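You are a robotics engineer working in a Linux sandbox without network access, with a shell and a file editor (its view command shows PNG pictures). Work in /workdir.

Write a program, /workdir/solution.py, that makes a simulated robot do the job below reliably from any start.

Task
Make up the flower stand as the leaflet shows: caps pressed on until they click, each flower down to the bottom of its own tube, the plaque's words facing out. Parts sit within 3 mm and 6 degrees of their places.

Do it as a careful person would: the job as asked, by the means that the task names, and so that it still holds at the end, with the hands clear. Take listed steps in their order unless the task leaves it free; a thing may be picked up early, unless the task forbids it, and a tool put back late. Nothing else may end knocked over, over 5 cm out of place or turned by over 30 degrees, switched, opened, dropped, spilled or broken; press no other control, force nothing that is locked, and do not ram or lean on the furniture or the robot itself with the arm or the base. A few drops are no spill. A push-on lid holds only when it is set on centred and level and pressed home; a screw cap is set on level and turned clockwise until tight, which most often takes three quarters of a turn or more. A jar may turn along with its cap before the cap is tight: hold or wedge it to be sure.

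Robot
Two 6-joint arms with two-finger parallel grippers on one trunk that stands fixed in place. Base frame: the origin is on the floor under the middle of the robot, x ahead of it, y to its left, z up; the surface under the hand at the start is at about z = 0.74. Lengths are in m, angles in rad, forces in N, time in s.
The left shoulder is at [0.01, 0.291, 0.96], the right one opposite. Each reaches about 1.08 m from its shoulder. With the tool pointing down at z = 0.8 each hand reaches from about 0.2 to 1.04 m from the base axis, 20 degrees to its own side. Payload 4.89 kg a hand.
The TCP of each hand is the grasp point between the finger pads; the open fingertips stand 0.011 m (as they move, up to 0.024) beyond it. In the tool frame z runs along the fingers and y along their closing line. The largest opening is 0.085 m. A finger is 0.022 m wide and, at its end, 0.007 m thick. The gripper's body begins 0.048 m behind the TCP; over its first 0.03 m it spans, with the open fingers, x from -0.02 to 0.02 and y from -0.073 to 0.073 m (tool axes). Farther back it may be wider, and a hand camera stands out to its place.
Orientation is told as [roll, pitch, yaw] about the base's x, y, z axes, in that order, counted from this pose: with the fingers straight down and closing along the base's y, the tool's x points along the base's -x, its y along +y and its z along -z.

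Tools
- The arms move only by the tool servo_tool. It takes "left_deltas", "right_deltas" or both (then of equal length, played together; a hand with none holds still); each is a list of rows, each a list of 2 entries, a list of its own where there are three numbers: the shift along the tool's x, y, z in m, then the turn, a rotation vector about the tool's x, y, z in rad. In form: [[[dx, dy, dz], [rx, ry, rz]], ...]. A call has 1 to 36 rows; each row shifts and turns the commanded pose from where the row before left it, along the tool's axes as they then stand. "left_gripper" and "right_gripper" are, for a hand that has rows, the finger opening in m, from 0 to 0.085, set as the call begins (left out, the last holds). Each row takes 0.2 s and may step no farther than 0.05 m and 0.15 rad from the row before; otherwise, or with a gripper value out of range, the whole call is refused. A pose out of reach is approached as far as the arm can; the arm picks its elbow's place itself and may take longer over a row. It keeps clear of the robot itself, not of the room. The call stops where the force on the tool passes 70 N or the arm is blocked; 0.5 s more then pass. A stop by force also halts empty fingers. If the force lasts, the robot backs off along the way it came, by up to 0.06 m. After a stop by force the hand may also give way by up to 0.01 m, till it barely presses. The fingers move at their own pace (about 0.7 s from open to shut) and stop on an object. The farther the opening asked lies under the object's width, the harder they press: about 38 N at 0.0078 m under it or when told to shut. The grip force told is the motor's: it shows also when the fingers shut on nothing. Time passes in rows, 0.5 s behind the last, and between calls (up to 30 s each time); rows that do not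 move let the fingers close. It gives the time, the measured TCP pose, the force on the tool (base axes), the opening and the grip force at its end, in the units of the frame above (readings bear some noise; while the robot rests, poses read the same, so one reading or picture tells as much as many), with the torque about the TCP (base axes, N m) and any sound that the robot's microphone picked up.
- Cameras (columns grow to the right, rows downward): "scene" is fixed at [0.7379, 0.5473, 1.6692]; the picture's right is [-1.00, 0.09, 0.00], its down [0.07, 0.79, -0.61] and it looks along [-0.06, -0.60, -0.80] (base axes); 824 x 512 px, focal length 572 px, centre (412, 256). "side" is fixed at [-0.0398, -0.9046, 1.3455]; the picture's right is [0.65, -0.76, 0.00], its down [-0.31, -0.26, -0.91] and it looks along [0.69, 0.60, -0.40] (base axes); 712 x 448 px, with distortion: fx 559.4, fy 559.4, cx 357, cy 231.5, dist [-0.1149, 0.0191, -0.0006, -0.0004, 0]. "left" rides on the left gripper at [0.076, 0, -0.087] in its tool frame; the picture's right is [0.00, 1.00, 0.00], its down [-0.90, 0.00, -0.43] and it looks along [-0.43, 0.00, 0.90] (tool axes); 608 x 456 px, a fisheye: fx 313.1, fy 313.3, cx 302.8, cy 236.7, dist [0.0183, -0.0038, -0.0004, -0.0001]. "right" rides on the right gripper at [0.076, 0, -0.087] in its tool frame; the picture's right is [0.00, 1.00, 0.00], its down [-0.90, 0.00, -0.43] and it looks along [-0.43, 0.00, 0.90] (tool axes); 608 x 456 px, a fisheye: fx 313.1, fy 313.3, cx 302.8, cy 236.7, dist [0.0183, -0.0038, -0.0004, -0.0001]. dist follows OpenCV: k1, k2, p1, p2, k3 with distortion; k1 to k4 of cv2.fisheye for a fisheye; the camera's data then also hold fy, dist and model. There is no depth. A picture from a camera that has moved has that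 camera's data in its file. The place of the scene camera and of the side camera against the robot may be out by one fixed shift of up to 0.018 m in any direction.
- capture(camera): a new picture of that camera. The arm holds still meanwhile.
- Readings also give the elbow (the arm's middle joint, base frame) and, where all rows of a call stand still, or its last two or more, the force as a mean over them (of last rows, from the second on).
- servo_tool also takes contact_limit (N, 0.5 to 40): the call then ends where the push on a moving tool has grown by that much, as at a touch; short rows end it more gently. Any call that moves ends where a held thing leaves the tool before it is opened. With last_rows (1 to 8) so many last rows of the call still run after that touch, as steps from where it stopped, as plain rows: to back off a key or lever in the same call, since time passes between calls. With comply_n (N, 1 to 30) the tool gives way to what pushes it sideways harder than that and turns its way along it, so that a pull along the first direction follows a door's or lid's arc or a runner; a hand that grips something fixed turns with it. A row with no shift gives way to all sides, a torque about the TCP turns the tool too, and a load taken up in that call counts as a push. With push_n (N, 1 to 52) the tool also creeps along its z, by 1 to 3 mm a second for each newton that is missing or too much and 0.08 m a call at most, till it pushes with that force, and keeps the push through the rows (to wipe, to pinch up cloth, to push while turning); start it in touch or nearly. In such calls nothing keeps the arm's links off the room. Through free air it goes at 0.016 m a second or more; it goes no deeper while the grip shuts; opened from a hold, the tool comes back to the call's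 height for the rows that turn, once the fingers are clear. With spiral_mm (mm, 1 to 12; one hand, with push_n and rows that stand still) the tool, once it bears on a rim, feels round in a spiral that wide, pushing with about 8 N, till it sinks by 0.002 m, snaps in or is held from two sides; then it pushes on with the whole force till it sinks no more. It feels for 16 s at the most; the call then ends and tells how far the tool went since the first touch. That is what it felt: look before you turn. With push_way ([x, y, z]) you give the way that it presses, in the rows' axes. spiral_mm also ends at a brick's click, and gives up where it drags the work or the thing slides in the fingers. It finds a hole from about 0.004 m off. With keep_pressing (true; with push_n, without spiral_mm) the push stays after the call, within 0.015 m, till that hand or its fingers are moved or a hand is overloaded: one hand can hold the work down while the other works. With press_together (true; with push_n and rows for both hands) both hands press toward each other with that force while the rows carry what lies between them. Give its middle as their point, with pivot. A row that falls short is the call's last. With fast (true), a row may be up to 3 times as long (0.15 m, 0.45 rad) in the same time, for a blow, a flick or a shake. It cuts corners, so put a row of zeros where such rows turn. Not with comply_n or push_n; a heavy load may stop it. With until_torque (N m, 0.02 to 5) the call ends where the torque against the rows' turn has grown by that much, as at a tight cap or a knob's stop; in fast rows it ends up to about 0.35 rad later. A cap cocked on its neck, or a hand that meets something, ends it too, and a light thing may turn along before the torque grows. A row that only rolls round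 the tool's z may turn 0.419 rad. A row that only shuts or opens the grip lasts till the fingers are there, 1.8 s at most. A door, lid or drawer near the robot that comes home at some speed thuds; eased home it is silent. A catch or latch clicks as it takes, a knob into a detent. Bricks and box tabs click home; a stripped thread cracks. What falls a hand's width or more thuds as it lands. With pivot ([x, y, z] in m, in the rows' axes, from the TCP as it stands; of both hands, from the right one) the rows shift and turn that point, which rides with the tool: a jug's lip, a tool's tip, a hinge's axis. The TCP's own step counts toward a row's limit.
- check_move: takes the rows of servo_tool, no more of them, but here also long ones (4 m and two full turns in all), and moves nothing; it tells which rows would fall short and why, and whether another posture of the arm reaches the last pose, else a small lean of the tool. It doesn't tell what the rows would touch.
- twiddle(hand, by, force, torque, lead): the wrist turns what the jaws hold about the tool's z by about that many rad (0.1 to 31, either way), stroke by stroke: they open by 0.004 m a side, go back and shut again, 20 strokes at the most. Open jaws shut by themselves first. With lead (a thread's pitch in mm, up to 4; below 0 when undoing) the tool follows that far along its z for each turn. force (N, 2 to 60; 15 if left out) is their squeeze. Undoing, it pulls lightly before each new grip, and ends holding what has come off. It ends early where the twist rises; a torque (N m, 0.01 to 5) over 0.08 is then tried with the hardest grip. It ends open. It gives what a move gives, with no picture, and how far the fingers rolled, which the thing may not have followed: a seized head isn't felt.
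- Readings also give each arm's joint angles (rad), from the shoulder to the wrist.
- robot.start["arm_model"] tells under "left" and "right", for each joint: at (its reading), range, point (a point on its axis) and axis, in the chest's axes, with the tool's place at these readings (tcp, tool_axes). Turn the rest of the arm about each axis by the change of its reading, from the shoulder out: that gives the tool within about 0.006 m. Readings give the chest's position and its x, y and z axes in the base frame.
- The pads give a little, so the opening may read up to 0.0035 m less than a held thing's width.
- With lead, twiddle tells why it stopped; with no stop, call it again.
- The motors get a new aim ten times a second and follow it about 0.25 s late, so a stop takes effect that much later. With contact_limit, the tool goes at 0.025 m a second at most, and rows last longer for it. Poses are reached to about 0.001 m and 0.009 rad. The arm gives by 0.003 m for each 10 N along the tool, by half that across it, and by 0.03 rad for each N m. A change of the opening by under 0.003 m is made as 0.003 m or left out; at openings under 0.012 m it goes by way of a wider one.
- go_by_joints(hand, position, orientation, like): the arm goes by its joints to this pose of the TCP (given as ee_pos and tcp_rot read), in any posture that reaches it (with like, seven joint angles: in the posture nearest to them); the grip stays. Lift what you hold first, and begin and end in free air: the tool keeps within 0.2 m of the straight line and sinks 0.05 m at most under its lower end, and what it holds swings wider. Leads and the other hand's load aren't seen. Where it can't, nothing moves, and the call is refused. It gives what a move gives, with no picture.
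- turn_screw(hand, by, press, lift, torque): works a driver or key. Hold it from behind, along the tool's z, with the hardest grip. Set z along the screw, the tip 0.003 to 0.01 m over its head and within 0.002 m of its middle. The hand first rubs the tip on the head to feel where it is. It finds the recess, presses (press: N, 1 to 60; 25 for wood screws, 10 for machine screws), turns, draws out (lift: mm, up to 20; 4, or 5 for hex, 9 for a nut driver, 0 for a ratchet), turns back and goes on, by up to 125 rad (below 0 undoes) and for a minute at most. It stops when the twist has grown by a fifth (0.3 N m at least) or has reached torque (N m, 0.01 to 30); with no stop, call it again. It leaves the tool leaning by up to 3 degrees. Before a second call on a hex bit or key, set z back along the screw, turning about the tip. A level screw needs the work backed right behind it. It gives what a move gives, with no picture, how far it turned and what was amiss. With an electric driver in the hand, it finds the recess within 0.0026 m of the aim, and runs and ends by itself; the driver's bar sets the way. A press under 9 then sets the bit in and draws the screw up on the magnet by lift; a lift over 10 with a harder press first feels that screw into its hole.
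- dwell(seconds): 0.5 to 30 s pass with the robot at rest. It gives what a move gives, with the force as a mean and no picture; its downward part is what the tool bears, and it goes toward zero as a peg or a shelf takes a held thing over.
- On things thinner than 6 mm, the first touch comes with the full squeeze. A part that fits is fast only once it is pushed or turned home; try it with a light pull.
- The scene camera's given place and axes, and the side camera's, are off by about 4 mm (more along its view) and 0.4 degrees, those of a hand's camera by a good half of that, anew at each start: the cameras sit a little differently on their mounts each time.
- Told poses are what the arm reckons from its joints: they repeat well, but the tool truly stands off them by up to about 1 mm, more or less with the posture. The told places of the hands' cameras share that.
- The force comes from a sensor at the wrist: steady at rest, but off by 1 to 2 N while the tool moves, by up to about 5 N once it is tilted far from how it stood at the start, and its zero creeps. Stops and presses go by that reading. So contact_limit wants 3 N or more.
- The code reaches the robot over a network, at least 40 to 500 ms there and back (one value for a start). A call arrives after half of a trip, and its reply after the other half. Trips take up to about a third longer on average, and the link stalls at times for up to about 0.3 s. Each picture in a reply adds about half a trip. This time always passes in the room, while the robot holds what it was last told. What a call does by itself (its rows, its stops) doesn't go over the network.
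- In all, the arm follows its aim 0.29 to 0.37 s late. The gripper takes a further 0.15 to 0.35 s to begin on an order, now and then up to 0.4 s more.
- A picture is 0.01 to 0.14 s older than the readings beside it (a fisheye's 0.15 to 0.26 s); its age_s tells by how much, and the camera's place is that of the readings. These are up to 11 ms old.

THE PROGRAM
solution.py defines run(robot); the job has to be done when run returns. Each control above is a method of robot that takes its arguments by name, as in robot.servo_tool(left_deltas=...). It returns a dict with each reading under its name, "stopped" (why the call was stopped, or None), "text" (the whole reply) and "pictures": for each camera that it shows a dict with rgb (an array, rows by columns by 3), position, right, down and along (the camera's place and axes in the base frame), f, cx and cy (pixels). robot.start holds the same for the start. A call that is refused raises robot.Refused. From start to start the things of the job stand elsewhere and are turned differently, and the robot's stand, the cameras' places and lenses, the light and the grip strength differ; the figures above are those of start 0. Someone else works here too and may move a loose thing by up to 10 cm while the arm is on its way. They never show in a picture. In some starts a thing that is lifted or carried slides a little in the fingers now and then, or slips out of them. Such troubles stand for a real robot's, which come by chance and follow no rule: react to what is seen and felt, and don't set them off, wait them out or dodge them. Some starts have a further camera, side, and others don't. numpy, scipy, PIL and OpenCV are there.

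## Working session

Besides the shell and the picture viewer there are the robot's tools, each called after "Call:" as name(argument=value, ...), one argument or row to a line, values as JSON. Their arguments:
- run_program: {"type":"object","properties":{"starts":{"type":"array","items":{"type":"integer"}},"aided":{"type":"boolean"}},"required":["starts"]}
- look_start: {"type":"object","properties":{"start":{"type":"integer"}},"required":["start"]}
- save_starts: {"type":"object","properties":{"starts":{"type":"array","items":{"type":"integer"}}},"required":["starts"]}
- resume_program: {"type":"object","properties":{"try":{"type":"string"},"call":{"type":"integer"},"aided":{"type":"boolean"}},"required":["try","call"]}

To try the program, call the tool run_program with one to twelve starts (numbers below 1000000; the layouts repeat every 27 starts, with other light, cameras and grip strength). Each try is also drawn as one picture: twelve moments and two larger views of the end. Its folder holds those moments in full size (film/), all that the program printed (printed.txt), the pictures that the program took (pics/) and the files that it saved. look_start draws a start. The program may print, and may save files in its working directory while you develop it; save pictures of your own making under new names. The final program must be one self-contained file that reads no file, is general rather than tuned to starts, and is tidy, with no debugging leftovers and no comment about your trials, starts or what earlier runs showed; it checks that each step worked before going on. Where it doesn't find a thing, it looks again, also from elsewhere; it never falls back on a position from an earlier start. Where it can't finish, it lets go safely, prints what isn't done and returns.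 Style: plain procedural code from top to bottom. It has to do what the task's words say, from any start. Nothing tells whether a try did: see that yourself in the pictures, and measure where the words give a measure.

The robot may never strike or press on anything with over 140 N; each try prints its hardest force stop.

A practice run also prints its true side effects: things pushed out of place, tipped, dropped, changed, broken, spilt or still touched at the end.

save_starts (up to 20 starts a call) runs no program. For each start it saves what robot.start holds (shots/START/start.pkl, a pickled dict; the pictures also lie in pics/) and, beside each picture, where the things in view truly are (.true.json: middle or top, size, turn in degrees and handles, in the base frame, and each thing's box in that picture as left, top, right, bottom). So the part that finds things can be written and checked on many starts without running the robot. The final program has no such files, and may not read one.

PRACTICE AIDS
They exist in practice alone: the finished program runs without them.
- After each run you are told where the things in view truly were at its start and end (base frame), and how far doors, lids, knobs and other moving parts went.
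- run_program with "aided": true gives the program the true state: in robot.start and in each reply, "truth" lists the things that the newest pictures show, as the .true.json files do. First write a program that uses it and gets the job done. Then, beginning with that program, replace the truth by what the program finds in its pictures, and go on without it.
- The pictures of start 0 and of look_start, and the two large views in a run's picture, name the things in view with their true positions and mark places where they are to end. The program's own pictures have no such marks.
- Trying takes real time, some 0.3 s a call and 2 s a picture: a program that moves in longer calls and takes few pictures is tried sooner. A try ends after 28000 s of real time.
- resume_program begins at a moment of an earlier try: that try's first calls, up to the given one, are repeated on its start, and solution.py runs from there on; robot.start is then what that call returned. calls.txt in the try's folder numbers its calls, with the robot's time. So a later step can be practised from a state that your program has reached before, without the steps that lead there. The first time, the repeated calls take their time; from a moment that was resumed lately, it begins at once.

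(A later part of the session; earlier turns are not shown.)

Call:
run_program(
  starts=[2],
)

```text
start 2: the program ran to its end; ended at 384 s after 226 calls; force stops 0; side effects: ts plaque is still touched; picture: runs/013_start2/film.png
truly, at the start (base frame, m): slate stand base middle [0.607, 0.053, 0.752], turned -92.0 degrees; stand post middle [0.502, 0.438, 0.78], turned -102.0 degrees; stand post middle [0.569, 0.26, 0.78], turned -161.0 degrees; top rail middle [0.471, -0.04, 0.746], turned 86.0 degrees; water tube middle [0.739, 0.38, 0.805], turned -84.0 degrees; short rose middle [0.485, -0.211, 0.752], turned -73.0 degrees; water tube middle [0.744, 0.321, 0.805], turned -84.0 degrees; short daisy middle [0.861, -0.454, 0.754], turned -169.0 degrees; water tube middle [0.75, 0.261, 0.805], turned -84.0 degrees; short gerbera middle [0.547, -0.412, 0.755], turned 141.0 degrees; water tube middle [0.756, 0.201, 0.805], turned -84.0 degrees; short carnation middle [0.759, -0.07, 0.754], turned -151.0 degrees; gift plaque middle [0.616, -0.211, 0.772], turned -103.0 degrees; tube cap middle [0.469, 0.362, 0.747], turned -115.0 degrees; tube cap middle [0.51, 0.213, 0.747], turned -31.0 degrees; tube cap middle [0.829, 0.43, 0.747], turned 90.0 degrees
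truly, at the end (base frame, m): slate stand base middle [0.607, 0.053, 0.752], turned -92.0 degrees; stand post middle [0.62, 0.19, 0.79], turned -90.0 degrees; stand post middle [0.611, -0.084, 0.79], turned 87.0 degrees; top rail middle [0.471, -0.04, 0.746], turned 86.0 degrees; water tube middle [0.739, 0.38, 0.805], turned -84.0 degrees; short rose middle [0.485, -0.211, 0.752], turned -73.0 degrees; water tube middle [0.744, 0.321, 0.805], turned -84.0 degrees; short daisy middle [0.861, -0.454, 0.754], turned -169.0 degrees; water tube middle [0.75, 0.261, 0.805], turned -84.0 degrees; short gerbera middle [0.547, -0.412, 0.755], turned 141.0 degrees; water tube middle [0.756, 0.201, 0.805], turned -84.0 degrees; short carnation middle [0.759, -0.07, 0.754], turned -151.0 degrees; gift plaque middle [0.575, 0.055, 0.79], turned -92.0 degrees; tube cap middle [0.469, 0.362, 0.747], turned -115.0 degrees; tube cap middle [0.51, 0.213, 0.747], turned -31.0 degrees; tube cap middle [0.829, 0.43, 0.747], turned 90.0 degrees
placed 2 cpu 34 | TROUBLE the plaque does not go in | CRASH ble: the plaque does not go in

During handling of the above exception, another exception occurred:

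Traceback (most recent call last):
  File "solution.py", line 1362, in run
    _run(robot)
    ~~~~^^^^^^^
  File "solution.py", line 1338, in run
    recover()
    ~~~~~~~^^
  File "solution.p
```

```bash
cd /workdir; cat runs/013_start2/log.txt | cut -c1-220
```

```text
0 post 0 74.2
1   look post 0.9 [ 0.9 18.4]
2   plan left 0.01 [0.501 0.438 0.808] 1 0 0.041999999999999996
3   measure [(np.float64(0.98), [0.6, 0.9]), (np.float64(0.97), [0.4, 2.4])] 0.9 [ 1.3  0.1 -0.4] [ -1.2  -6.8 -27.3]
4   measure [(np.float64(0.98), [0.6, 0.6]), (np.float64(0.97), [0.4, 2.5])] 0.77 [-0.2  0.1  0. ] [ 2.9  1.3 -1.4]
5   peck 0 True 13.5 [0.6, -0.2, -0.1] 17.9
6   more True 1.1 [0.5, 0.4, 1.7]
7   seated 0.85 [0.1 0.2 0.5] 1.2
8 post 1 132.2
9   look post 0.92 [ 0.9 12.9]
10   plan right 0.22 [0.569 0.26  0.806] 1 0 0.032
11   measure [(np.float64(0.98), [0.7, 0.7]), (np.float64(0.97), [0.6, 0.4])] 0.9 [0.3 0.1 0.9] [14.3 -6.5  5.9]
12   measure [(np.float64(0.98), [0.5, 0.3]), (np.float64(0.97), [0.6, 0.1])] 0.84 [0.2 0.5 1.1] [-4.3 -2.  36.7]
13   peck 0 True 13.9 [-0.5, 0.2, 1.3] 17.9
14   measure [(np.float64(0.98), [0.8, 0.5]), (np.float64(0.97), [0.6, 0.4])] 0.78 [-0.3  0.1 -1. ] [-13.8   4.2 -19.9]
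15   peck 1 True 1.0 [-1.2, 0.0, 1.0] 17.9
16   seated 0.91 [0.2 0.2 0.5] 1.2
17 plaque 2 192.5
18   look plaque 0.86 [ 0.9 20. ]
19   plan right 0.04 [ 0.615 -0.212  0.801] 1 0 0.027
20   measure [(np.float64(0.96), [0.2, 1.2]), (np.float64(0.97), [1.2, 0.4])] 0.85 [-0.8 -0.4 -0.1] [-1.9  9.4 -2.1]
21   measure [(np.float64(0.96), [0.4, 0.3]), (np.float64(0.97), [1.2, 0.3])] 0.81 [ 0.2  0.5 -0.4] [  3.3  -6.  -12.8]
22   peck 0 True 8.4 [-0.5, 0.0, 1.1] 2.9
23   measure [(np.float64(0.96), [0.4, 0.2]), (np.float64(0.97), [1.1, 0.3])] 0.88 [ 0.4  0.2 -0.2] [ -4.6 -14.8  -6.9]
24   peck 1 True 8.3 [-0.6, 0.2, 0.9] 2.9
25   peck 2 True 8.6 [-0.4, -0.4, 0.7] 2.9
26   peck 3 True 8.5 [-0.2, 0.1, 0.1] 2.9
27   peck 4 True 8.3 [-0.6, -0.4, 0.2] 2.9
28   measure [(np.float64(0.96), [0.3, 0.2]), (np.float64(0.98), [1.1, 0.4])] 0.84 [-0.6 -0.4  0.5] [-2.6  1.7  9.2]
29   peck 5 True 8.7 [-0.1, 0.3, 0.8] 2.9
30   peck 6 True 8.6 [0.1, 0.0, 0.6] 2.9
31   peck 7 True 8.5 [-0.3, 0.1, 0.4] 2.9
32   peck 8 True 8.4 [-0.3, 0.2, 0.3] 2.9
33   measure [(np.float64(0.96), [0.4, 0.3]), (np.float64(0.98), [1.1, 0.3])] 0.82 [ 0.2 -0.6  0. ] [-1.5 -1.9  7.9]
34   peck 9 True 8.5 [-0.3, 0.2, 1.3] 2.9
35   peck 10 True 8.4 [-0.4, 0.2, 0.4] 2.9
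36   peck 11 True 8.5 [-0.2, -0.2, 0.7] 2.9
37   peck 12 True 8.5 [0.0, 0.0, 0.6] 2.9
38   measure [(np.float64(0.96), [0.4, 0.3]), (np.float64(0.98), [1.1, 0.5])] 0.85 [-0.3  0.2  0.3] [1.2 1.1 4.3]
39   peck 13 True 8.7 [-0.4, 0.0, 0.8] 2.9
40 TROUBLE the plaque does not go in
41 CRASH ble: the plaque does not go in

During handling of the above exception, another exception occurred:

Traceback (most recent call last):
  File "solution.py", line 1362, in run
    _run(robot)
    ~~~~^^^^^^^
  File "solution.py", line 1338, in run
    recover()
    ~~~~~~~^^
  File "solution.py", line 1320, in recover
    take_stock(sweep_table())
               ~~~~~~~~~~~^^
  File "solution.py", line 917, in sweep_table
    park(hand)
    ~~~~^^^^^^
  File "solution.py", line 875, in park
    play({hand: path})
    ~~~~^^^^^^^^^^^^^^
  File "solution.py", line 743, in play
    raise Trouble('the %s hand fell short of its aim' % hand)
<run_path>.Trouble: the left hand fell short of its aim
```

```bash
cd /workdir; wc -l src/*.py dev/*; cat src/a_geometry.py src/b_models.py
```

```text
   191 src/a_geometry.py
    80 src/b_models.py
   216 src/c_camera.py
   185 src/d_survey.py
   236 src/e_motion.py
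   434 src/f_task.py
    26 dev/base.py
     1 dev/build.sh
    36 dev/cal1.py
    44 dev/cam.py
    32 dev/col1.py
    17 dev/col2.py
    38 dev/col3.py
    32 dev/collect.py
    28 dev/debug.py
    80 dev/exp1.py
    15 dev/exp2.py
    19 dev/exp3.py
    49 dev/fit.py
    28 dev/helpers.py
   119 dev/kin.py
    21 dev/m1.py
    15 dev/mont.py
    50 dev/off.py
     7 dev/t1.py
    38 dev/t2.py
    19 dev/t3.py
    11 dev/t4.py
  2067 total
"""Makes up the flower stand: posts, plaque, top rail, tubes, caps and flowers."""
import itertools
import math

import cv2
import numpy as np
from scipy import ndimage
from scipy.spatial import cKDTree
from scipy.spatial.transform import Rotation

HANDS = ('left', 'right')
OTHER = {'left': 'right', 'right': 'left'}
SIDE = {'left': 1.0, 'right': -1.0}
TABLE = 0.74
WIDE = 0.085
EX, EY, UP = np.eye(3)
DOWNWARD = np.diag([-1.0, 1.0, -1.0, 1.0])
S = {}


class Trouble(Exception):
    """A step did not work; it may be tried again."""


# ------------------------------------------------------------------ geometry

def shift(x=0.0, y=0.0, z=0.0):
    T = np.eye(4)
    T[:3, 3] = x, y, z
    return T


def turn(x=0.0, y=0.0, z=0.0):
    T = np.eye(4)
    T[:3, :3] = cv2.Rodrigues(np.array([x, y, z], float))[0]
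    return T


def small(v):
    return shift(*v[:3]) @ turn(*v[3:])


def inv(T):
    out = np.eye(4)
    out[:3, :3] = T[:3, :3].T
    out[:3, 3] = -T[:3, :3].T @ T[:3, 3]
    return out


def apply(T, points):
    return np.asarray(points) @ T[:3, :3].T + T[:3, 3]


def rotvec(T):
    return Rotation.from_matrix(T[:3, :3]).as_rotvec()


def norm(v):
    return np.linalg.norm(v, axis=-1)


def unit(v):
    v = np.asarray(v, float)
    return v / (norm(v)[..., None] + 1e-12)


def wrap(a):
    return (a + np.pi) % (2 * np.pi) - np.pi


def angle(a, b):
    return math.atan2(norm(np.cross(a, b)), np.dot(a, b))


def swing(a, b):
    """The least turn that brings direction a to direction b."""
    return turn(*unit(np.cross(a, b)) * angle(a, b))


def frame(origin, z, y):
    """The pose at origin with its z along z and its y as near to y as may be."""
    z = unit(z)
    x = np.cross(y, z)
    x = unit(x if norm(x) > 1e-6 else np.cross(np.roll(y, 1), z))
    T = shift(*origin)
    T[:3, :3] = np.column_stack([x, np.cross(z, x), z])
    return T


def placed(T, origin):
    return shift(*(origin - T[:3, 3])) @ T


def at_height(T, z):
    return shift(z=z - T[2, 3]) @ T


def apart(A, B):
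    """Distance and angle between two poses."""
    return norm(A[:3, 3] - B[:3, 3]), norm(rotvec(inv(A) @ B))


def tool_pose(p, yaw=0.0, lean=0.0):
    """Tool pose at p. With lean > 0 the fingers point that far towards the heading yaw."""
    return shift(*p) @ turn(z=yaw) @ turn(y=-lean) @ DOWNWARD


def box(centre, size):
    return np.array([np.subtract(centre, np.divide(size, 2)), np.add(centre, np.divide(size, 2))])


def box_distance(points, boxes):
    """Signed distance from each point to the nearest box."""
    d = np.abs(points[:, None] - boxes.mean(1)) - (boxes[:, 1] - boxes[:, 0]) / 2
    return (norm(np.maximum(d, 0)) + np.minimum(d.max(2), 0)).min(1)


def box_points(boxes, pitch, skin=True):
    """A lattice of points on the boxes' surfaces, or throughout them."""
    out = []
    for low, high in boxes:
        axes = [np.linspace(a, b, math.ceil((b - a) / pitch) + 1) for a, b in zip(low, high)]
        p = np.stack(np.meshgrid(*axes), -1).reshape(-1, 3)
        out.append(p[((p == low) | (p == high)).any(1)] if skin else p)
    return np.vstack(out)


def hidden(eye, points, solids):
    """Which points lie behind one of the solids, each a pose with its boxes."""
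    out = np.zeros(len(points), bool)
    for T, boxes in solids:
        start = apply(inv(T), eye)
        way = apply(inv(T), points) - start
        t = (boxes - start)[None] / (way[:, None, None] + 1e-12)
        enter, leave = t.min(2).max(2), t.max(2).min(2)
        out |= ((enter < leave) & (enter < 1) & (leave > 0)).any(1)
    return out


# ------------------------------------------------------------------ the robot's shape

def fingertip(opening):
    """How far the fingertips stand beyond the TCP."""
    return math.sqrt(0.0575 ** 2 - (opening / 2 - 0.0055) ** 2) - 0.033


def hand_boxes(opening):
    """Boxes round the fingers, the gripper's body and its camera, in the tool frame."""
    h, t = opening / 2, fingertip(opening)
    finger = np.array([[(-0.011, h, t - 0.012), (0.011, h + 0.009, t)],
                       [(-0.011, h, t - 0.038), (0.011, h + 0.016, t - 0.012)],
                       [(-0.0135, h + 0.002, t - 0.05), (0.0135, h + 0.031, t - 0.036)],
                       [(-0.0195, h / 2, t - 0.072), (0.0195, h / 2 + 0.048, t - 0.048)]])
    body = np.array([[(-0.02, -0.07, -0.11), (0.02, 0.07, -0.05)],
                     [(-0.038, -0.04, -0.16), (0.038, 0.04, -0.075)],
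                     [(0.04, -0.025, -0.13), (0.108, 0.025, -0.072)]])
    return np.vstack([finger, np.sort(finger * (1, -1, 1), axis=1), body])


def arm_solution(hand, T):
    """Joint angles, spare reach and the corners of the arm's links at a tool pose."""
    side, z = SIDE[hand], T[:3, 2]
    root = np.array([0.06, 0.42 * side, 0.96])
    w = T[:3, 3] - 0.242 * z - root
    heading = math.atan2(w[1], w[0]) + side * math.asin(0.134 / max(math.hypot(w[0], w[1]), 0.14))
    u = np.array([math.cos(heading), math.sin(heading), 0.0])
    n = np.array([-u[1], u[0], 0.0])
    a = unit([-z[2] * n[1], z[2] * n[0], z[0] * n[1] - z[1] * n[0]])
    wrist = w - 0.1 * a
    r, h = wrist @ u, wrist[2]
    elbow = math.acos(min(1.0, max(-1.0, (r * r + h * h - 0.425 ** 2 - 0.392 ** 2) / (2 * 0.425 * 0.392))))
    shoulder = math.atan2(r, h) - math.atan2(0.392 * math.sin(elbow), 0.425 + 0.392 * math.cos(elbow))
    pitch = shoulder + elbow + math.atan2(a[2], a @ u)
    bend = math.acos(min(1.0, max(-1.0, side * (z @ n))))
    roll = math.atan2(a @ T[:3, 1], -a @ T[:3, 0])
    middle = 0.425 * (math.sin(shoulder) * u + math.cos(shoulder) * UP)
    links = root + np.array([w + 0.09 * z, w, wrist, r * u + h * UP, middle, middle - 0.134 * side * n, -0.134 * side * n])
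    return np.array([heading, shoulder, elbow, pitch, bend, roll]), 0.817 - math.hypot(r, h), links


def ease(hand, T):
    """How well the arm reaches a pose: 1 for easily, 0 or less for not at all."""
    (heading, shoulder, elbow, pitch, bend, roll), spare, _ = arm_solution(hand, T)
    return min(1.0, (spare - 0.012) / 0.06, (2.6 - elbow) / 0.3, (pitch + 1.0) / 0.3, (bend - 0.35) / 0.3,
               (2.79 - bend) / 0.3, (2.95 - abs(roll)) / 0.2, (SIDE[hand] * heading + 1.25) / 0.2)


def arm_points(hand, T):
    """Points along the middle of the arm's links, from the wrist to the shoulder."""
    links = arm_solution(hand, T)[2]
    return np.vstack([np.linspace(a, b, n) for a, b, n in zip(links, links[1:], (3, 4, 4, 10, 3, 8))])


# ------------------------------------------------------------------ the parts' shapes
# A row of edges holds a point, the edge's direction and the normals of the two faces that meet there.

def line_edges(a, b, n1, n2, pitch):
    count = max(2, round(norm(b - a) / pitch))
    share = np.linspace(0.0, 1.0, count) * 0.9 + 0.05 if count > 4 else np.linspace(0.25, 0.75, count)
    return np.hstack([a + share[:, None] * (b - a), np.tile(np.r_[unit(b - a), n1, n2], (count, 1))])


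def box_edges(corners, pitch=0.004):
    centre, half, out = corners.mean(0), np.diag(corners[1] - corners[0]) / 2, []
    for k, s, t in itertools.product(range(3), (-1, 1), (-1, 1)):
        a, b = s * half[k - 1], t * half[k - 2]
        out.append(line_edges(centre + a + b - half[k], centre + a + b + half[k], unit(a), unit(b), pitch))
    return np.vstack(out)


def rim_edges(centre, radius, facing, outward, count=24):
    a = (np.arange(count) + 0.5) * 2 * np.pi / count
    radial = np.stack([np.cos(a), np.sin(a), 0 * a], 1)
    return np.hstack([centre + radius * radial, np.cross(UP, radial), np.tile(facing * UP, (count, 1)), outward * radial])


def slot_edges(centre, size, facing):
    half, out = np.diag([size[0], size[1], 0.0]) / 2, []
    for k, s in itertools.product((0, 1), (-1, 1)):
        middle = centre + s * half[k]
        out.append(line_edges(middle - half[1 - k], middle + half[1 - k], facing * UP, -s * unit(half[k]), 0.004))
    return np.vstack(out)


def hole_edges(y, z, facing):
    """The row of four round holes between two mortises that base and rail share."""
    return np.vstack([rim_edges((x, y, z), 0.0135, facing, -1) for x in SOCKETS]
                     + [slot_edges((x, y, z), (0.0112, 0.0312), facing) for x in MORTISES])


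def shape(colour, boxes, edges=(), holes=(), barrel=None, flips=()):
    """A part's model. A barrel is (radius, low end, high end) round z; flips are the turns that leave it alike."""
    boxes = np.array(boxes)
    edges = np.vstack([np.zeros((0, 12)), *edges] + ([] if barrel else [box_edges(b) for b in boxes]))
    holes = np.vstack([np.zeros((0, 12)), *holes])
    skin = box_points(boxes, 0.012 if colour == 'paper' else 0.005)
    alike = [np.eye(4)] + [turn(*np.pi * axis) for axis in flips]
    if barrel:
        skin[:, :2] *= 1.12 * np.abs(skin[:, :2]).max(1, keepdims=True) / (norm(skin[:, :2])[:, None] + 1e-9)
        alike = [turn(z=a) for a in np.arange(24) * np.pi / 12]
    return dict(colour=colour, boxes=boxes, edges=edges, holes=holes, barrel=barrel, skin=skin, alike=alike)


def flower_shape(colour, length):
    """The origin is the stem's tip; z runs up the stem."""
    stem = length - HEAD[colour]
    boxes = [box((0, 0, stem / 2), (0.005, 0.005, stem)), box((0, 0, (stem + length) / 2), (0.046, 0.046, HEAD[colour]))]
    return dict(shape('stem', boxes, [rim_edges((0, 0, 0), 0.0025, -1, 1, 8)], barrel=(0.0025, 0.0, stem)), length=length)


SOCKETS = (-0.093, -0.031, 0.031, 0.093)
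MORTISES = (-0.137, 0.137)
ROW, SLOT = 0.008, -0.030
FLOWERS = {'rose': 0.184, 'daisy': 0.196, 'gerbera': 0.159, 'carnation': 0.219}
HEAD = {'rose': 0.045, 'daisy': 0.02, 'gerbera': 0.02, 'carnation': 0.055}
SHAPES = {
    'base': shape('slate', [box((0, 0, -0.012), (0.32, 0.084, 0.024))],
                  holes=[hole_edges(ROW, 0, 1), slot_edges((0, SLOT, 0), (0.0712, 0.0042), 1)]),
    'rail': shape('walnut', [box((0, 0, 0), (0.31, 0.048, 0.012))],
                  holes=[hole_edges(0, 0.006, 1), hole_edges(0, -0.006, -1)], flips=(EX, EY, UP)),
    'post': shape('walnut', [box((0, 0, 0), (0.018, 0.048, 0.0514)), box((0, 0, 0), (0.01, 0.03, 0.0794))], flips=(EX, EY, UP)),
    'plaque': shape('warm', [box((0, 0, 0), (0.07, 0.003, 0.052))]),
    'holder': shape('warm', [box((0, 0, 0), (0.07, 0.003, 0.052)), box((0, 0, -0.022), (0.1, 0.04, 0.02))]),
    'block': shape('warm', [box((0, 0, -0.022), (0.1, 0.04, 0.02))]),
    'leaflet': shape('paper', [box((0, 0.002, 0), (0.42, 0.004, 0.314))]),
    'tube': shape('glass', [box((0, 0, 0), (0.022, 0.022, 0.115))], [rim_edges((0, 0, 0.0575), 0.0125, 1, 1)],
                  barrel=(0.0125, -0.045, 0.0575)),
    'cap': shape('rubber', [box((0, 0, 0), (0.028, 0.028, 0.014))],
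                 [rim_edges((0, 0, z), 0.0155, np.sign(z), 1, 36) for z in (-0.007, 0.007)],
                 [rim_edges((0, 0, 0.007), 0.006, 1, -1, 12)], barrel=(0.0155, -0.007, 0.007)),
    **{name: flower_shape(name, length) for name, length in FLOWERS.items()}}
```

```bash
cd /workdir; cat src/c_camera.py src/d_survey.py
```

```text
# ------------------------------------------------------------------ pictures

MOUNT = frame((0.0757, 0, -0.0875), (-0.43, 0, 0.9028), -EX)

# Colours by their difference from the table's: hue in degrees, strength, and the log of brightness.
COLOURS = {'table': ((-181, 181), (0.0, 0.06), (-1.2, 9)),
           'paper': ((-155, -100), (0.045, 0.115), (-0.05, 9)),
           'slate': ((-150, -108), (0.145, 0.28), (-2.5, 0.2)),
           'grey': ((-165, -95), (0.0, 0.28), (-1.2, 9)),
           'walnut': ((-20, 54), (0.07, 0.55), (-2.2, -0.2)),
           'warm': ((35, 80), (0.06, 0.55), (-0.9, 9)),
           'glass': ((72, 165), (0.06, 0.33), (-0.7, 0.3)),
           'rubber': ((145, 170), (0.55, 9), (-2.2, 9)),
           'stem': ((104, 134), (0.17, 0.9), (-1.6, 0.1)),
           'rose': ((30, 62), (0.55, 9), (-2.2, 9)),
           'daisy': ((-64, -40), (0.18, 0.58), (-2.2, 9)),
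           'gerbera': ((-34, 2), (0.25, 9), (-2.2, 9)),
           'carnation': ((84, 103), (0.35, 9), (-2.2, 9)),
           'usable': ((-181, 181), (0.0, 99), (-99, 99))}
BIT = {name: 1 << k for k, name in enumerate(COLOURS)}


def camera_pose(view):
    return view['tool'] @ S['mount'][view['hand']] @ MOUNT


def project(view, points):
    """Pixels of base-frame points in a fisheye view."""
    x, y, z = np.moveaxis(apply(inv(camera_pose(view)).astype(points.dtype), points), -1, 0)
    f, fy, cx, cy, k = view['lens']
    r = np.sqrt(x * x + y * y) + 1e-9
    t = np.arctan2(r, z)
    q = np.minimum(t * t, 2.5)
    s = t * (1 + q * (k[0] + q * (k[1] + q * (k[2] + q * k[3])))) / r
    return np.stack([cx + f * x * s, cy + fy * y * s], -1)


def sample(image, uv, smooth=True):
    """The image's values at pixels; zero outside."""
    flat = uv.reshape(-1, 2).astype(np.float32)
    grid = np.pad(flat, ((0, 512 - len(flat) % 512), (0, 0))).reshape(-1, 512, 2)
    out = cv2.remap(image, grid, None, cv2.INTER_LINEAR if smooth else cv2.INTER_NEAREST)
    return out.reshape((-1,) + image.shape[2:])[:len(flat)].reshape(uv.shape[:-1] + image.shape[2:])


def shows(view, colour, points):
    return sample(view['colours'], project(view, points), False) & BIT[colour] > 0


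def coarse_rays(view):
    """The directions of every fourth pixel in the base frame, and their angles off the camera's axis."""
    f, fy, cx, cy, k = view['lens']
    rows, columns = view['rgb'].shape[:2]
    x, y = np.meshgrid((np.arange(1.5, columns, 4) - cx) / f, (np.arange(1.5, rows, 4) - cy) / fy)
    r = t = np.hypot(x, y) + 1e-9
    for _ in range(4):
        t = r / np.polyval([*k[::-1], 1], t * t)
    return np.stack([x / r * np.sin(t), y / r * np.sin(t), np.cos(t)], -1) @ camera_pose(view)[:3, :3].T, t


def table_colour(view, logs, on_table):
    """The log colour of the table in this view: the commonest colour there, near what it was before."""
    values = logs[on_table]
    tint = values[:, [0, 2]] - values[:, [1]]
    known = S['tints'][view['hand']]
    centre = np.median(known, 0) if known else np.median(values, 0)
    for radius in (0.04, 0.025):
        near = norm(tint - (centre[[0, 2]] - centre[1])) < radius
        if near.sum() < 300:
            return centre
        centre = np.median(values[near], 0)
    known.append(centre)
    return centre


def make_view(hand, picture, tool, solids):
    """A picture with its pose and each pixel's colours. The solids are the robot's parts that may hide things."""
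    rgb = np.asarray(picture['rgb'])
    view = dict(hand=hand, tool=tool, rgb=rgb,
                lens=(picture['f'], picture['fy'], picture['cx'], picture['cy'], [float(k) for k in picture['dist']]))
    rays, off_axis = coarse_rays(view)
    eye = camera_pose(view)[:3, 3]
    covered = hidden(eye, eye + rays.reshape(-1, 3), solids).reshape(off_axis.shape)
    free = cv2.erode(np.uint8(~covered & (off_axis < 1.08)), np.ones((3, 3))) > 0
    logs = np.log(cv2.GaussianBlur(rgb.astype(np.float32), (0, 0), 0.7) + 2)
    floor = eye + rays * ((TABLE - eye[2]) / np.minimum(rays[..., 2:], -1e-3))
    on_table = free & (np.abs(floor[..., 0] - 0.6) < 0.3) & (np.abs(floor[..., 1]) < 0.6)
    view['table'] = table_colour(view, logs[2::4, 2::4], on_table)
    view['light'] = (rgb / np.exp(view['table'])).astype(np.float32) ** 2.2
    red, green, blue = np.moveaxis(logs - view['table'].astype(np.float32), -1, 0)
    measures = np.degrees(np.arctan2(green - blue, red - green)), np.hypot(green - blue, red - green), green
    view['colours'] = np.zeros(rgb.shape[:2], np.uint16)
    for name, bounds in COLOURS.items():
        inside = np.logical_and.reduce([(m >= low) & (m < high) for m, (low, high) in zip(measures, bounds)])
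        view['colours'] |= inside * np.uint16(BIT[name])
    view['colours'] *= cv2.resize(np.uint8(free), rgb.shape[1::-1], interpolation=cv2.INTER_NEAREST)
    return view


def colour_mask(view, colour):
    return np.uint8(view['colours'] & BIT[colour] > 0)


# ------------------------------------------------------------------ fitting a shape to pictures

def outline(model, eye, with_holes):
    """The edges that show from an eye point, all in the part's frame, and which of them bound the part."""
    edges, holes = model['edges'], model['holes']
    rows = [edges, holes[(np.sum(holes[:, 6:9] * unit(eye - holes[:, :3]), 1) > 0.2) & with_holes]]
    if model['barrel']:
        radius, low, high = model['barrel']
        towards = unit(eye * (1, 1, 0))
        lean = min(radius / (norm(eye[:2]) + 1e-9), 1.0)
        for s in (-1, 1):
            n = lean * towards + s * math.sqrt(1 - lean * lean) * np.cross(UP, towards)
            rows.append(line_edges(radius * n + low * UP, radius * n + high * UP, unit(n + towards), unit(n - towards), 0.004))
    rows = np.vstack(rows)
    sight = unit(eye - rows[:, :3])
    first, second = np.sum(rows[:, 6:9] * sight, 1) > 0, np.sum(rows[:, 9:] * sight, 1) > 0
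    keep = (first | second) & (norm(np.cross(rows[:, 3:6], sight)) > 0.25)
    if not model['barrel']:
        keep &= ~hidden(eye, rows[:, :3], [(np.eye(4), model['boxes'] + [[2e-4], [-2e-4]])])
    return rows[keep], (first != second)[keep]


def find_edges(view, model, T, reach, by_colour, solids):
    """Looks across each edge of the posed model for the picture's edge.

    Gives rows of: the model's point, the way across, the offset found along it, a pixel's size there (zero if
    no edge was found) and whether the edge bounds the part.
    """
    eye = camera_pose(view)[:3, 3]
    rows, bounding = outline(model, apply(inv(T), eye), not by_colour)
    points, along, outward = apply(T, rows[:, :3]), rows[:, 3:6] @ T[:3, :3].T, (rows[:, 6:9] + rows[:, 9:]) @ T[:3, :3].T
    uv = project(view, points)
    keep = (sample(colour_mask(view, 'usable'), uv, False) > 0) & ~hidden(eye, points, solids) & (bounding | (not by_colour))
    keep &= (uv.min(1) > reach + 3) & ((view['rgb'].shape[1::-1] - uv).min(1) > reach + 3)
    points, along, outward, uv, bounding = points[keep], along[keep], outward[keep], uv[keep], bounding[keep]
    if not len(points):
        return np.zeros((0, 9))
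    across = unit(np.cross(along, points - eye))
    across *= np.where(np.sum(across * outward, 1) < 0, -1, 1)[:, None]
    step = project(view, points + 1e-4 * across) - uv
    pixel = 1e-4 / norm(step)
    s = np.arange(-reach - 2, reach + 2.1, 1 / 3)
    spots = (uv[:, None, None] + s[:, None, None] * unit(step)[:, None, None]
             + np.array([-1.2, 0, 1.2])[:, None] * unit(project(view, points + 1e-4 * along) - uv)[:, None, None])
    if by_colour:
        profile = sample(colour_mask(view, model['colour']) * 255, spots).mean(2) / 255
        slope, least = -3 * ndimage.gaussian_filter1d(profile, 4, axis=1, order=1), 0.15
    else:
        light = sample(view['light'], spots).mean(2)
        profile = light / (2.2 * (light.mean((1, 2), keepdims=True) + 0.01) ** 0.55)
        profile = profile @ np.array([[1 / 3, 2, 0], [1 / 3, -2, -2], [1 / 3, 0, 2]])
        slope, least = 3 * norm(ndimage.gaussian_filter1d(profile, 2.5, axis=1, order=1)), 0.018
    left, middle, right, s = slope[:, 4:-6], slope[:, 5:-5], slope[:, 6:-4], s[5:-5]
    peaks = (middle > least) & (middle >= left) & (middle > right) & (middle > 0.3 * middle.max(1, keepdims=True))
    best = np.argmax(peaks * np.sqrt(np.abs(middle)) * np.exp(-(s / reach) ** 2), 1)
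    left, middle, right, found = (a[np.arange(len(best)), best] for a in (left, middle, right, peaks))
    offset = s[best] + (left - right) / np.minimum(left - 2 * middle + right, -1e-9) / 6
    return np.column_stack([points, across, offset * found * pixel, pixel * found, bounding])


def lever(T, rows):
    """How the edges move across themselves as the pose T shifts and turns along its own axes."""
    across = rows[:, 3:6] @ T[:3, :3]
    return np.hstack([across, np.cross(apply(inv(T), rows[:, :3]), across)])


def solve(J, rows, drift, sigma, reach):
    """The step that best explains the edges' offsets, heeding outliers little and the guess by its sigma."""
    found = rows[:, 7] > 0
    J, offsets = J[found] / rows[found, 7:8], rows[found, 6] / rows[found, 7]
    step, sigma = np.zeros(len(sigma)), np.asarray(sigma)
    for scale in np.geomspace(reach, reach / 4, 6):
        weight = 1 / (1 + ((offsets - J @ step) / scale) ** 2) ** 2 / max(1.0, reach / 3) ** 2
        step = np.linalg.solve(J.T @ (J * weight[:, None]) + np.diag(sigma ** -2.0), J.T @ (weight * offsets) - drift / sigma ** 2)
    return step


def fit(kind, guess, views, sigma, rough=(), fine=(3, 2, 1.5), solids=()):
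    """Fits a part's pose to the views, first by its colour and then by the pictures' edges.

    Gives the pose and the share of the part's outline that the pictures bear out.
    """
    model, T = SHAPES[kind], guess
    for by_colour, reach in [(True, r) for r in rough] + [(False, r) for r in fine]:
        rows = np.vstack([find_edges(view, model, T, reach, by_colour, solids) for view in views])
        drift = inv(guess) @ T
        T = T @ small(solve(lever(T, rows), rows, np.r_[drift[:3, 3], rotvec(drift)], sigma, reach))
    rows = rows[rows[:, 8] > 0]
    return T, np.sum(np.abs(rows[:, 6]) < 0.7 * reach * rows[:, 7]) / (len(rows) + 5)


def calibrate(views, base):
    """Finds how the cameras sit on the hands from views of the base, and the base's pose with it."""
    sigma = np.r_[[0.05, 0.05, 0.0005, 0.001, 0.001, 0.5], np.tile([0.002] * 3 + [0.004] * 3 + [0.001] * 3, 2)]
    total, slack = np.zeros(len(sigma)), {hand: np.zeros(3) for hand in HANDS}
    for reach in (8, 6, 4, 3, 2, 1.5):
        J, found = [], []
        for view in views:
            rows = find_edges(view, SHAPES['base'], shift(*slack[view['hand']]) @ base, reach, False, ())
            first = 6 + 9 * HANDS.index(view['hand'])
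            J.append(np.zeros((len(rows), len(sigma))))
            J[-1][:, :6] = lever(base, rows)
            J[-1][:, first:first + 9] = np.hstack([-lever(view['tool'] @ S['mount'][view['hand']] @ MOUNT, rows), rows[:, 3:6]])
            found.append(rows)
        step = solve(np.vstack(J), np.vstack(found), total, sigma, reach)
        total += step
        base = base @ small(step[:6])
        for hand, change in zip(HANDS, step[6:].reshape(2, 9)):
            S['mount'][hand] = S['mount'][hand] @ MOUNT @ small(change[:6]) @ inv(MOUNT)
            slack[hand] += change[6:]
    return base


# ------------------------------------------------------------------ what stands where

CELL = 0.005
CORNER = np.array([0.2, -0.85, TABLE + CELL / 2])
CELLS = (210, 330, 42)
VOTED = ('paper', 'slate', 'walnut', 'warm', 'glass', 'rubber', 'stem', *FLOWERS)
LEAFLET_SLOPE = 0.515
LEAST_MERIT = {'tube': 0.15, 'post': 0.3, 'holder': 0.3, **dict.fromkeys(FLOWERS, 0.4)}


def cells_round(centre, radius):
    """A slice of the survey's grid round a place, and the places of its cells."""
    low = np.clip((np.asarray(centre[:2]) - radius - CORNER[:2]) // CELL, 0, np.subtract(CELLS[:2], 1)).astype(int)
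    high = np.clip((np.asarray(centre[:2]) + radius - CORNER[:2]) // CELL + 1, low + 1, CELLS[:2]).astype(int)
    cut = np.s_[low[0]:high[0], low[1]:high[1], 0:CELLS[2]]
    return cut, (np.moveaxis(np.mgrid[cut], 0, -1) * CELL + CORNER).astype(np.float32)


def carve(view, radius):
    """Marks the cells that this view shows to be empty: a colour tells how high its thing can be at the most."""
    ceiling = np.full(view['colours'].shape, 255, np.uint8)
    for colour, millimetres in (('warm', 62), ('grey', 0), ('table', 0)):
        ceiling[colour_mask(view, colour) > 0] = millimetres
    ceiling = cv2.dilate(cv2.medianBlur(ceiling, 3), np.ones((5, 5)))
    cut, cells = cells_round(camera_pose(view)[:3, 3], radius)
    uv = project(view, cells)
    S['empty'][cut] |= 255 - sample(255 - ceiling, uv, False) < (cells[..., 2] - TABLE) * 1000
    return cut, uv


def tally(views):
    """For each cell and colour, the share of the views that show the colour there."""
    S['empty'] = np.zeros(CELLS, bool)
    seen, votes = np.zeros(CELLS, np.uint8), {colour: np.zeros(CELLS, np.uint8) for colour in VOTED}
    for view in views:
        cut, uv = carve(view, 0.45)
        thick = cv2.dilate(colour_mask(view, 'stem'), np.ones((3, 3))) * np.uint16(BIT['stem'])
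        colours = sample(view['colours'] | thick, uv, False)
        seen[cut] += colours & BIT['usable'] > 0
        for colour in VOTED:
            votes[colour][cut] += colours & BIT[colour] > 0
    weight, doubt = np.float32(seen > 1) / (seen + 1), np.where(S['empty'], np.float32(0.3), np.float32(1))
    S['votes'] = {colour: count * weight * (1 if colour in ('paper', 'slate') else doubt) for colour, count in votes.items()}
    S['seen'] = seen


def votes_at(colour, points):
    return ndimage.map_coordinates(S['votes'][colour], np.moveaxis((points - CORNER) / CELL, -1, 0), order=1, mode='nearest')


def forget(kind, T, margin=0.006):
    """Takes a part that is accounted for out of the votes."""
    cut, cells = cells_round(T[:3, 3], 0.26)
    votes = S['votes'][SHAPES[kind]['colour']][cut]
    live = votes > 0
    votes[live] *= box_distance(apply(inv(T), cells[live]), SHAPES[kind]['boxes']) > margin


def pattern(kind):
    """Points of a part where its colour is to be, and where not, with their weights."""
    model, dice = SHAPES[kind], np.random.default_rng(0)
    boxes, colour = model['boxes'], model['colour']
    low, high = boxes[:, 0].min(0), boxes[:, 1].max(0)
    if kind in FLOWERS:
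        stem = np.linspace(0.004, boxes[0, 1, 2], 30)[:, None] * UP
        aside = stem + 0.014 * np.tile([EX, EY, -EX, -EY, unit(EX + EY)], (6, 1))
        return [('stem', stem, 1.0), ('stem', aside, -1.0), (kind, boxes[1].mean(0) + dice.normal(0, 0.007, (20, 3)), 1.0)]
    if kind == 'leaflet':
        (rest, height), = resting_poses(kind)
        foot = dice.uniform((-0.24, -0.1, CELL / 2), (0.24, 0.02, CELL / 2), (400, 3))
        covered = (np.abs(foot[:, 0]) < 0.21) & (foot[:, 1] > -0.07)
        foot = apply(inv(shift(z=height) @ rest), foot)
        return [(colour, foot[covered], 1.0), (colour, foot[~covered], -1.0)]
    inside = dice.permutation(box_points(boxes, 0.004 if norm(high - low) < 0.2 else 0.008, False))[:90]
    around = dice.uniform(low - 0.014, high + 0.014, (3000, 3))
    return [(colour, inside, 1.0), (colour, around[box_distance(around, boxes) > 0.006][:150], -0.8)]


def resting_poses(kind):
    """The ways in which a part may rest: each a turn, and the heights of its origin over the table."""
    side, edge, level = turn(y=np.pi / 2), turn(x=np.pi / 2), np.eye(4)
    ways = {'base': [(level, 0.024)], 'holder': [(level, 0.032)], 'leaflet': [(turn(x=-LEAFLET_SLOPE), 0.139)],
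            'rail': [(level, 0.006), (edge, 0.024)], 'post': [(level, 0.0405), (side, 0.009), (edge, 0.024)],
            'plaque': [(edge, 0.0015)], 'tube': [(level, 0.0655), (side, 0.0125)], 'cap': [(level, 0.007), (side, 0.0155)]}
    return ways[kind]


def search(kind, rest, height, dice):
    """The pose, near one way of resting, at which the votes fit a part best, and how well."""
    terms = pattern(kind)
    votes = S['votes'][terms[-1][0]]
    if kind not in FLOWERS:
        level = int(np.clip((height + (rest[2, :3] @ terms[0][1].mean(0))) / CELL, 0, 12))
        votes = votes[:, :, level:level + 1]
    cells = np.argwhere(votes > max(0.15, 0.4 * votes.max()))
    if not len(cells):
        return 0.0, rest
    count = 3000
    spots = cells[dice.integers(len(cells), size=count)] * CELL + CORNER
    if kind in FLOWERS:
        turns = Rotation.from_euler('yz', np.c_[dice.choice([1.2, 1.45, 1.45, 1.6, 2.0, 2.5, 3.0], count), dice.uniform(0, 6.3, count)]).as_matrix()
        spots -= turns @ terms[-1][1].mean(0)
    else:
        turns = Rotation.from_euler('z', dice.uniform(0, 6.3, count)).as_matrix() @ rest[:3, :3]
        spots[:, 2] = TABLE + height
    pivot = terms[-1][1].mean(0)
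    size = np.ptp(terms[0][1], axis=0).max()
    tilt = 1.0 if kind in FLOWERS else 0.0
    for spread in np.geomspace(0.012, 0.0015, 8):
        score = sum(weight * votes_at(colour, np.einsum('nij,kj->nki', turns, points) + spots[:, None]).mean(1)
                    for colour, points, weight in terms)
        order = np.argsort(-score)[:25]
        best = score[order[0]], frame(spots[order[0]], turns[order[0], :, 2], turns[order[0], :, 1])
        order = np.tile(order, 16)
        noise = dice.normal(0, spread, (len(order), 6)) * [1, 1, tilt, tilt / size, tilt / size, 1.5 / size]
        noise[:25] = 0
        spots, turns = spots[order] + turns[order] @ pivot + noise[:, :3], Rotation.from_rotvec(noise[:, 3:]).as_matrix() @ turns[order]
        spots -= turns @ pivot
    return best


def nearest_views(views, place, count=5):
    views = [view for view in views if shows(view, 'usable', place)]
    return sorted(views, key=lambda view: norm(camera_pose(view)[:3, 3] - place))[:count]


def freedom(kind, distance, turning):
    """How far a fit may move a part. Heavy things stay level, and a round part is not turned about its own axis."""
    if kind in ('base', 'holder'):
        return [distance, distance, 0.0003, 0.0005, 0.0005, turning]
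    return [distance] * 3 + [turning, turning, 1e-6 if SHAPES[kind]['barrel'] else turning]


def hole_brightness(base, views):
    """How bright the pictures are where a base at this pose would have its holes."""
    points = apply(base, [(x + dx, ROW + dy, 0) for x in SOCKETS for dx in (-0.004, 0.004) for dy in (0.004, 0.008)])
    return np.mean([sample(view['light'], project(view, points)).mean() for view in views])


def solids_of(things):
    return [(thing['T'], SHAPES[thing['kind']]['boxes']) for thing in things if thing['kind'] != 'tube']


def find(kind, views):
    """The likeliest pose of a part that is not yet accounted for, or None."""
    dice, found = np.random.default_rng(0), []
    for rest, height in [(np.eye(4), 0.0)] * 2 if kind in FLOWERS else resting_poses(kind):
        score, T = search(kind, rest, height, dice)
        near = nearest_views(views, apply(T, SHAPES[kind]['boxes'][0].mean(0)))
        if score > 0.08 and near:
            if kind == 'base':
                T = min((T, T @ turn(z=np.pi)), key=lambda B: hole_brightness(B, near))
            T, support = fit(kind, T, near, freedom(kind, 0.005, 0.1), (10, 6, 4), (2, 1.5), solids_of(S['things']))
            found.append((score * support, T))
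    merit, T = max(found, key=lambda item: item[0], default=(0.0, None))
    return T if merit > LEAST_MERIT.get(kind, 0.2) else None


def account_for(kind, T, slot=None):
    """Enters a thing in the list; from now on its model stands for it among the obstacles."""
    thing = dict(kind=kind, T=T, slot=slot)
    S['things'].append(thing)
    forget(kind, T)
    cut, cells = cells_round(T[:3, 3], 0.26)
    footprint = cKDTree(apply(T, SHAPES[kind]['skin'])[:, :2])
    S['empty'][cut] |= (footprint.query(cells[:, :, 0, :2], distance_upper_bound=0.009)[0] < 1)[..., None]
    return thing


def loose(kind):
    return [thing for thing in S['things'] if thing['kind'] == kind and thing['slot'] is None]


def in_slot(slot):
    return next((thing for thing in S['things'] if thing['slot'] == slot), None)


def base_pose():
    return loose('base')[0]['T']


def drop_from_list(thing):
    S['things'] = [other for other in S['things'] if other is not thing]
```

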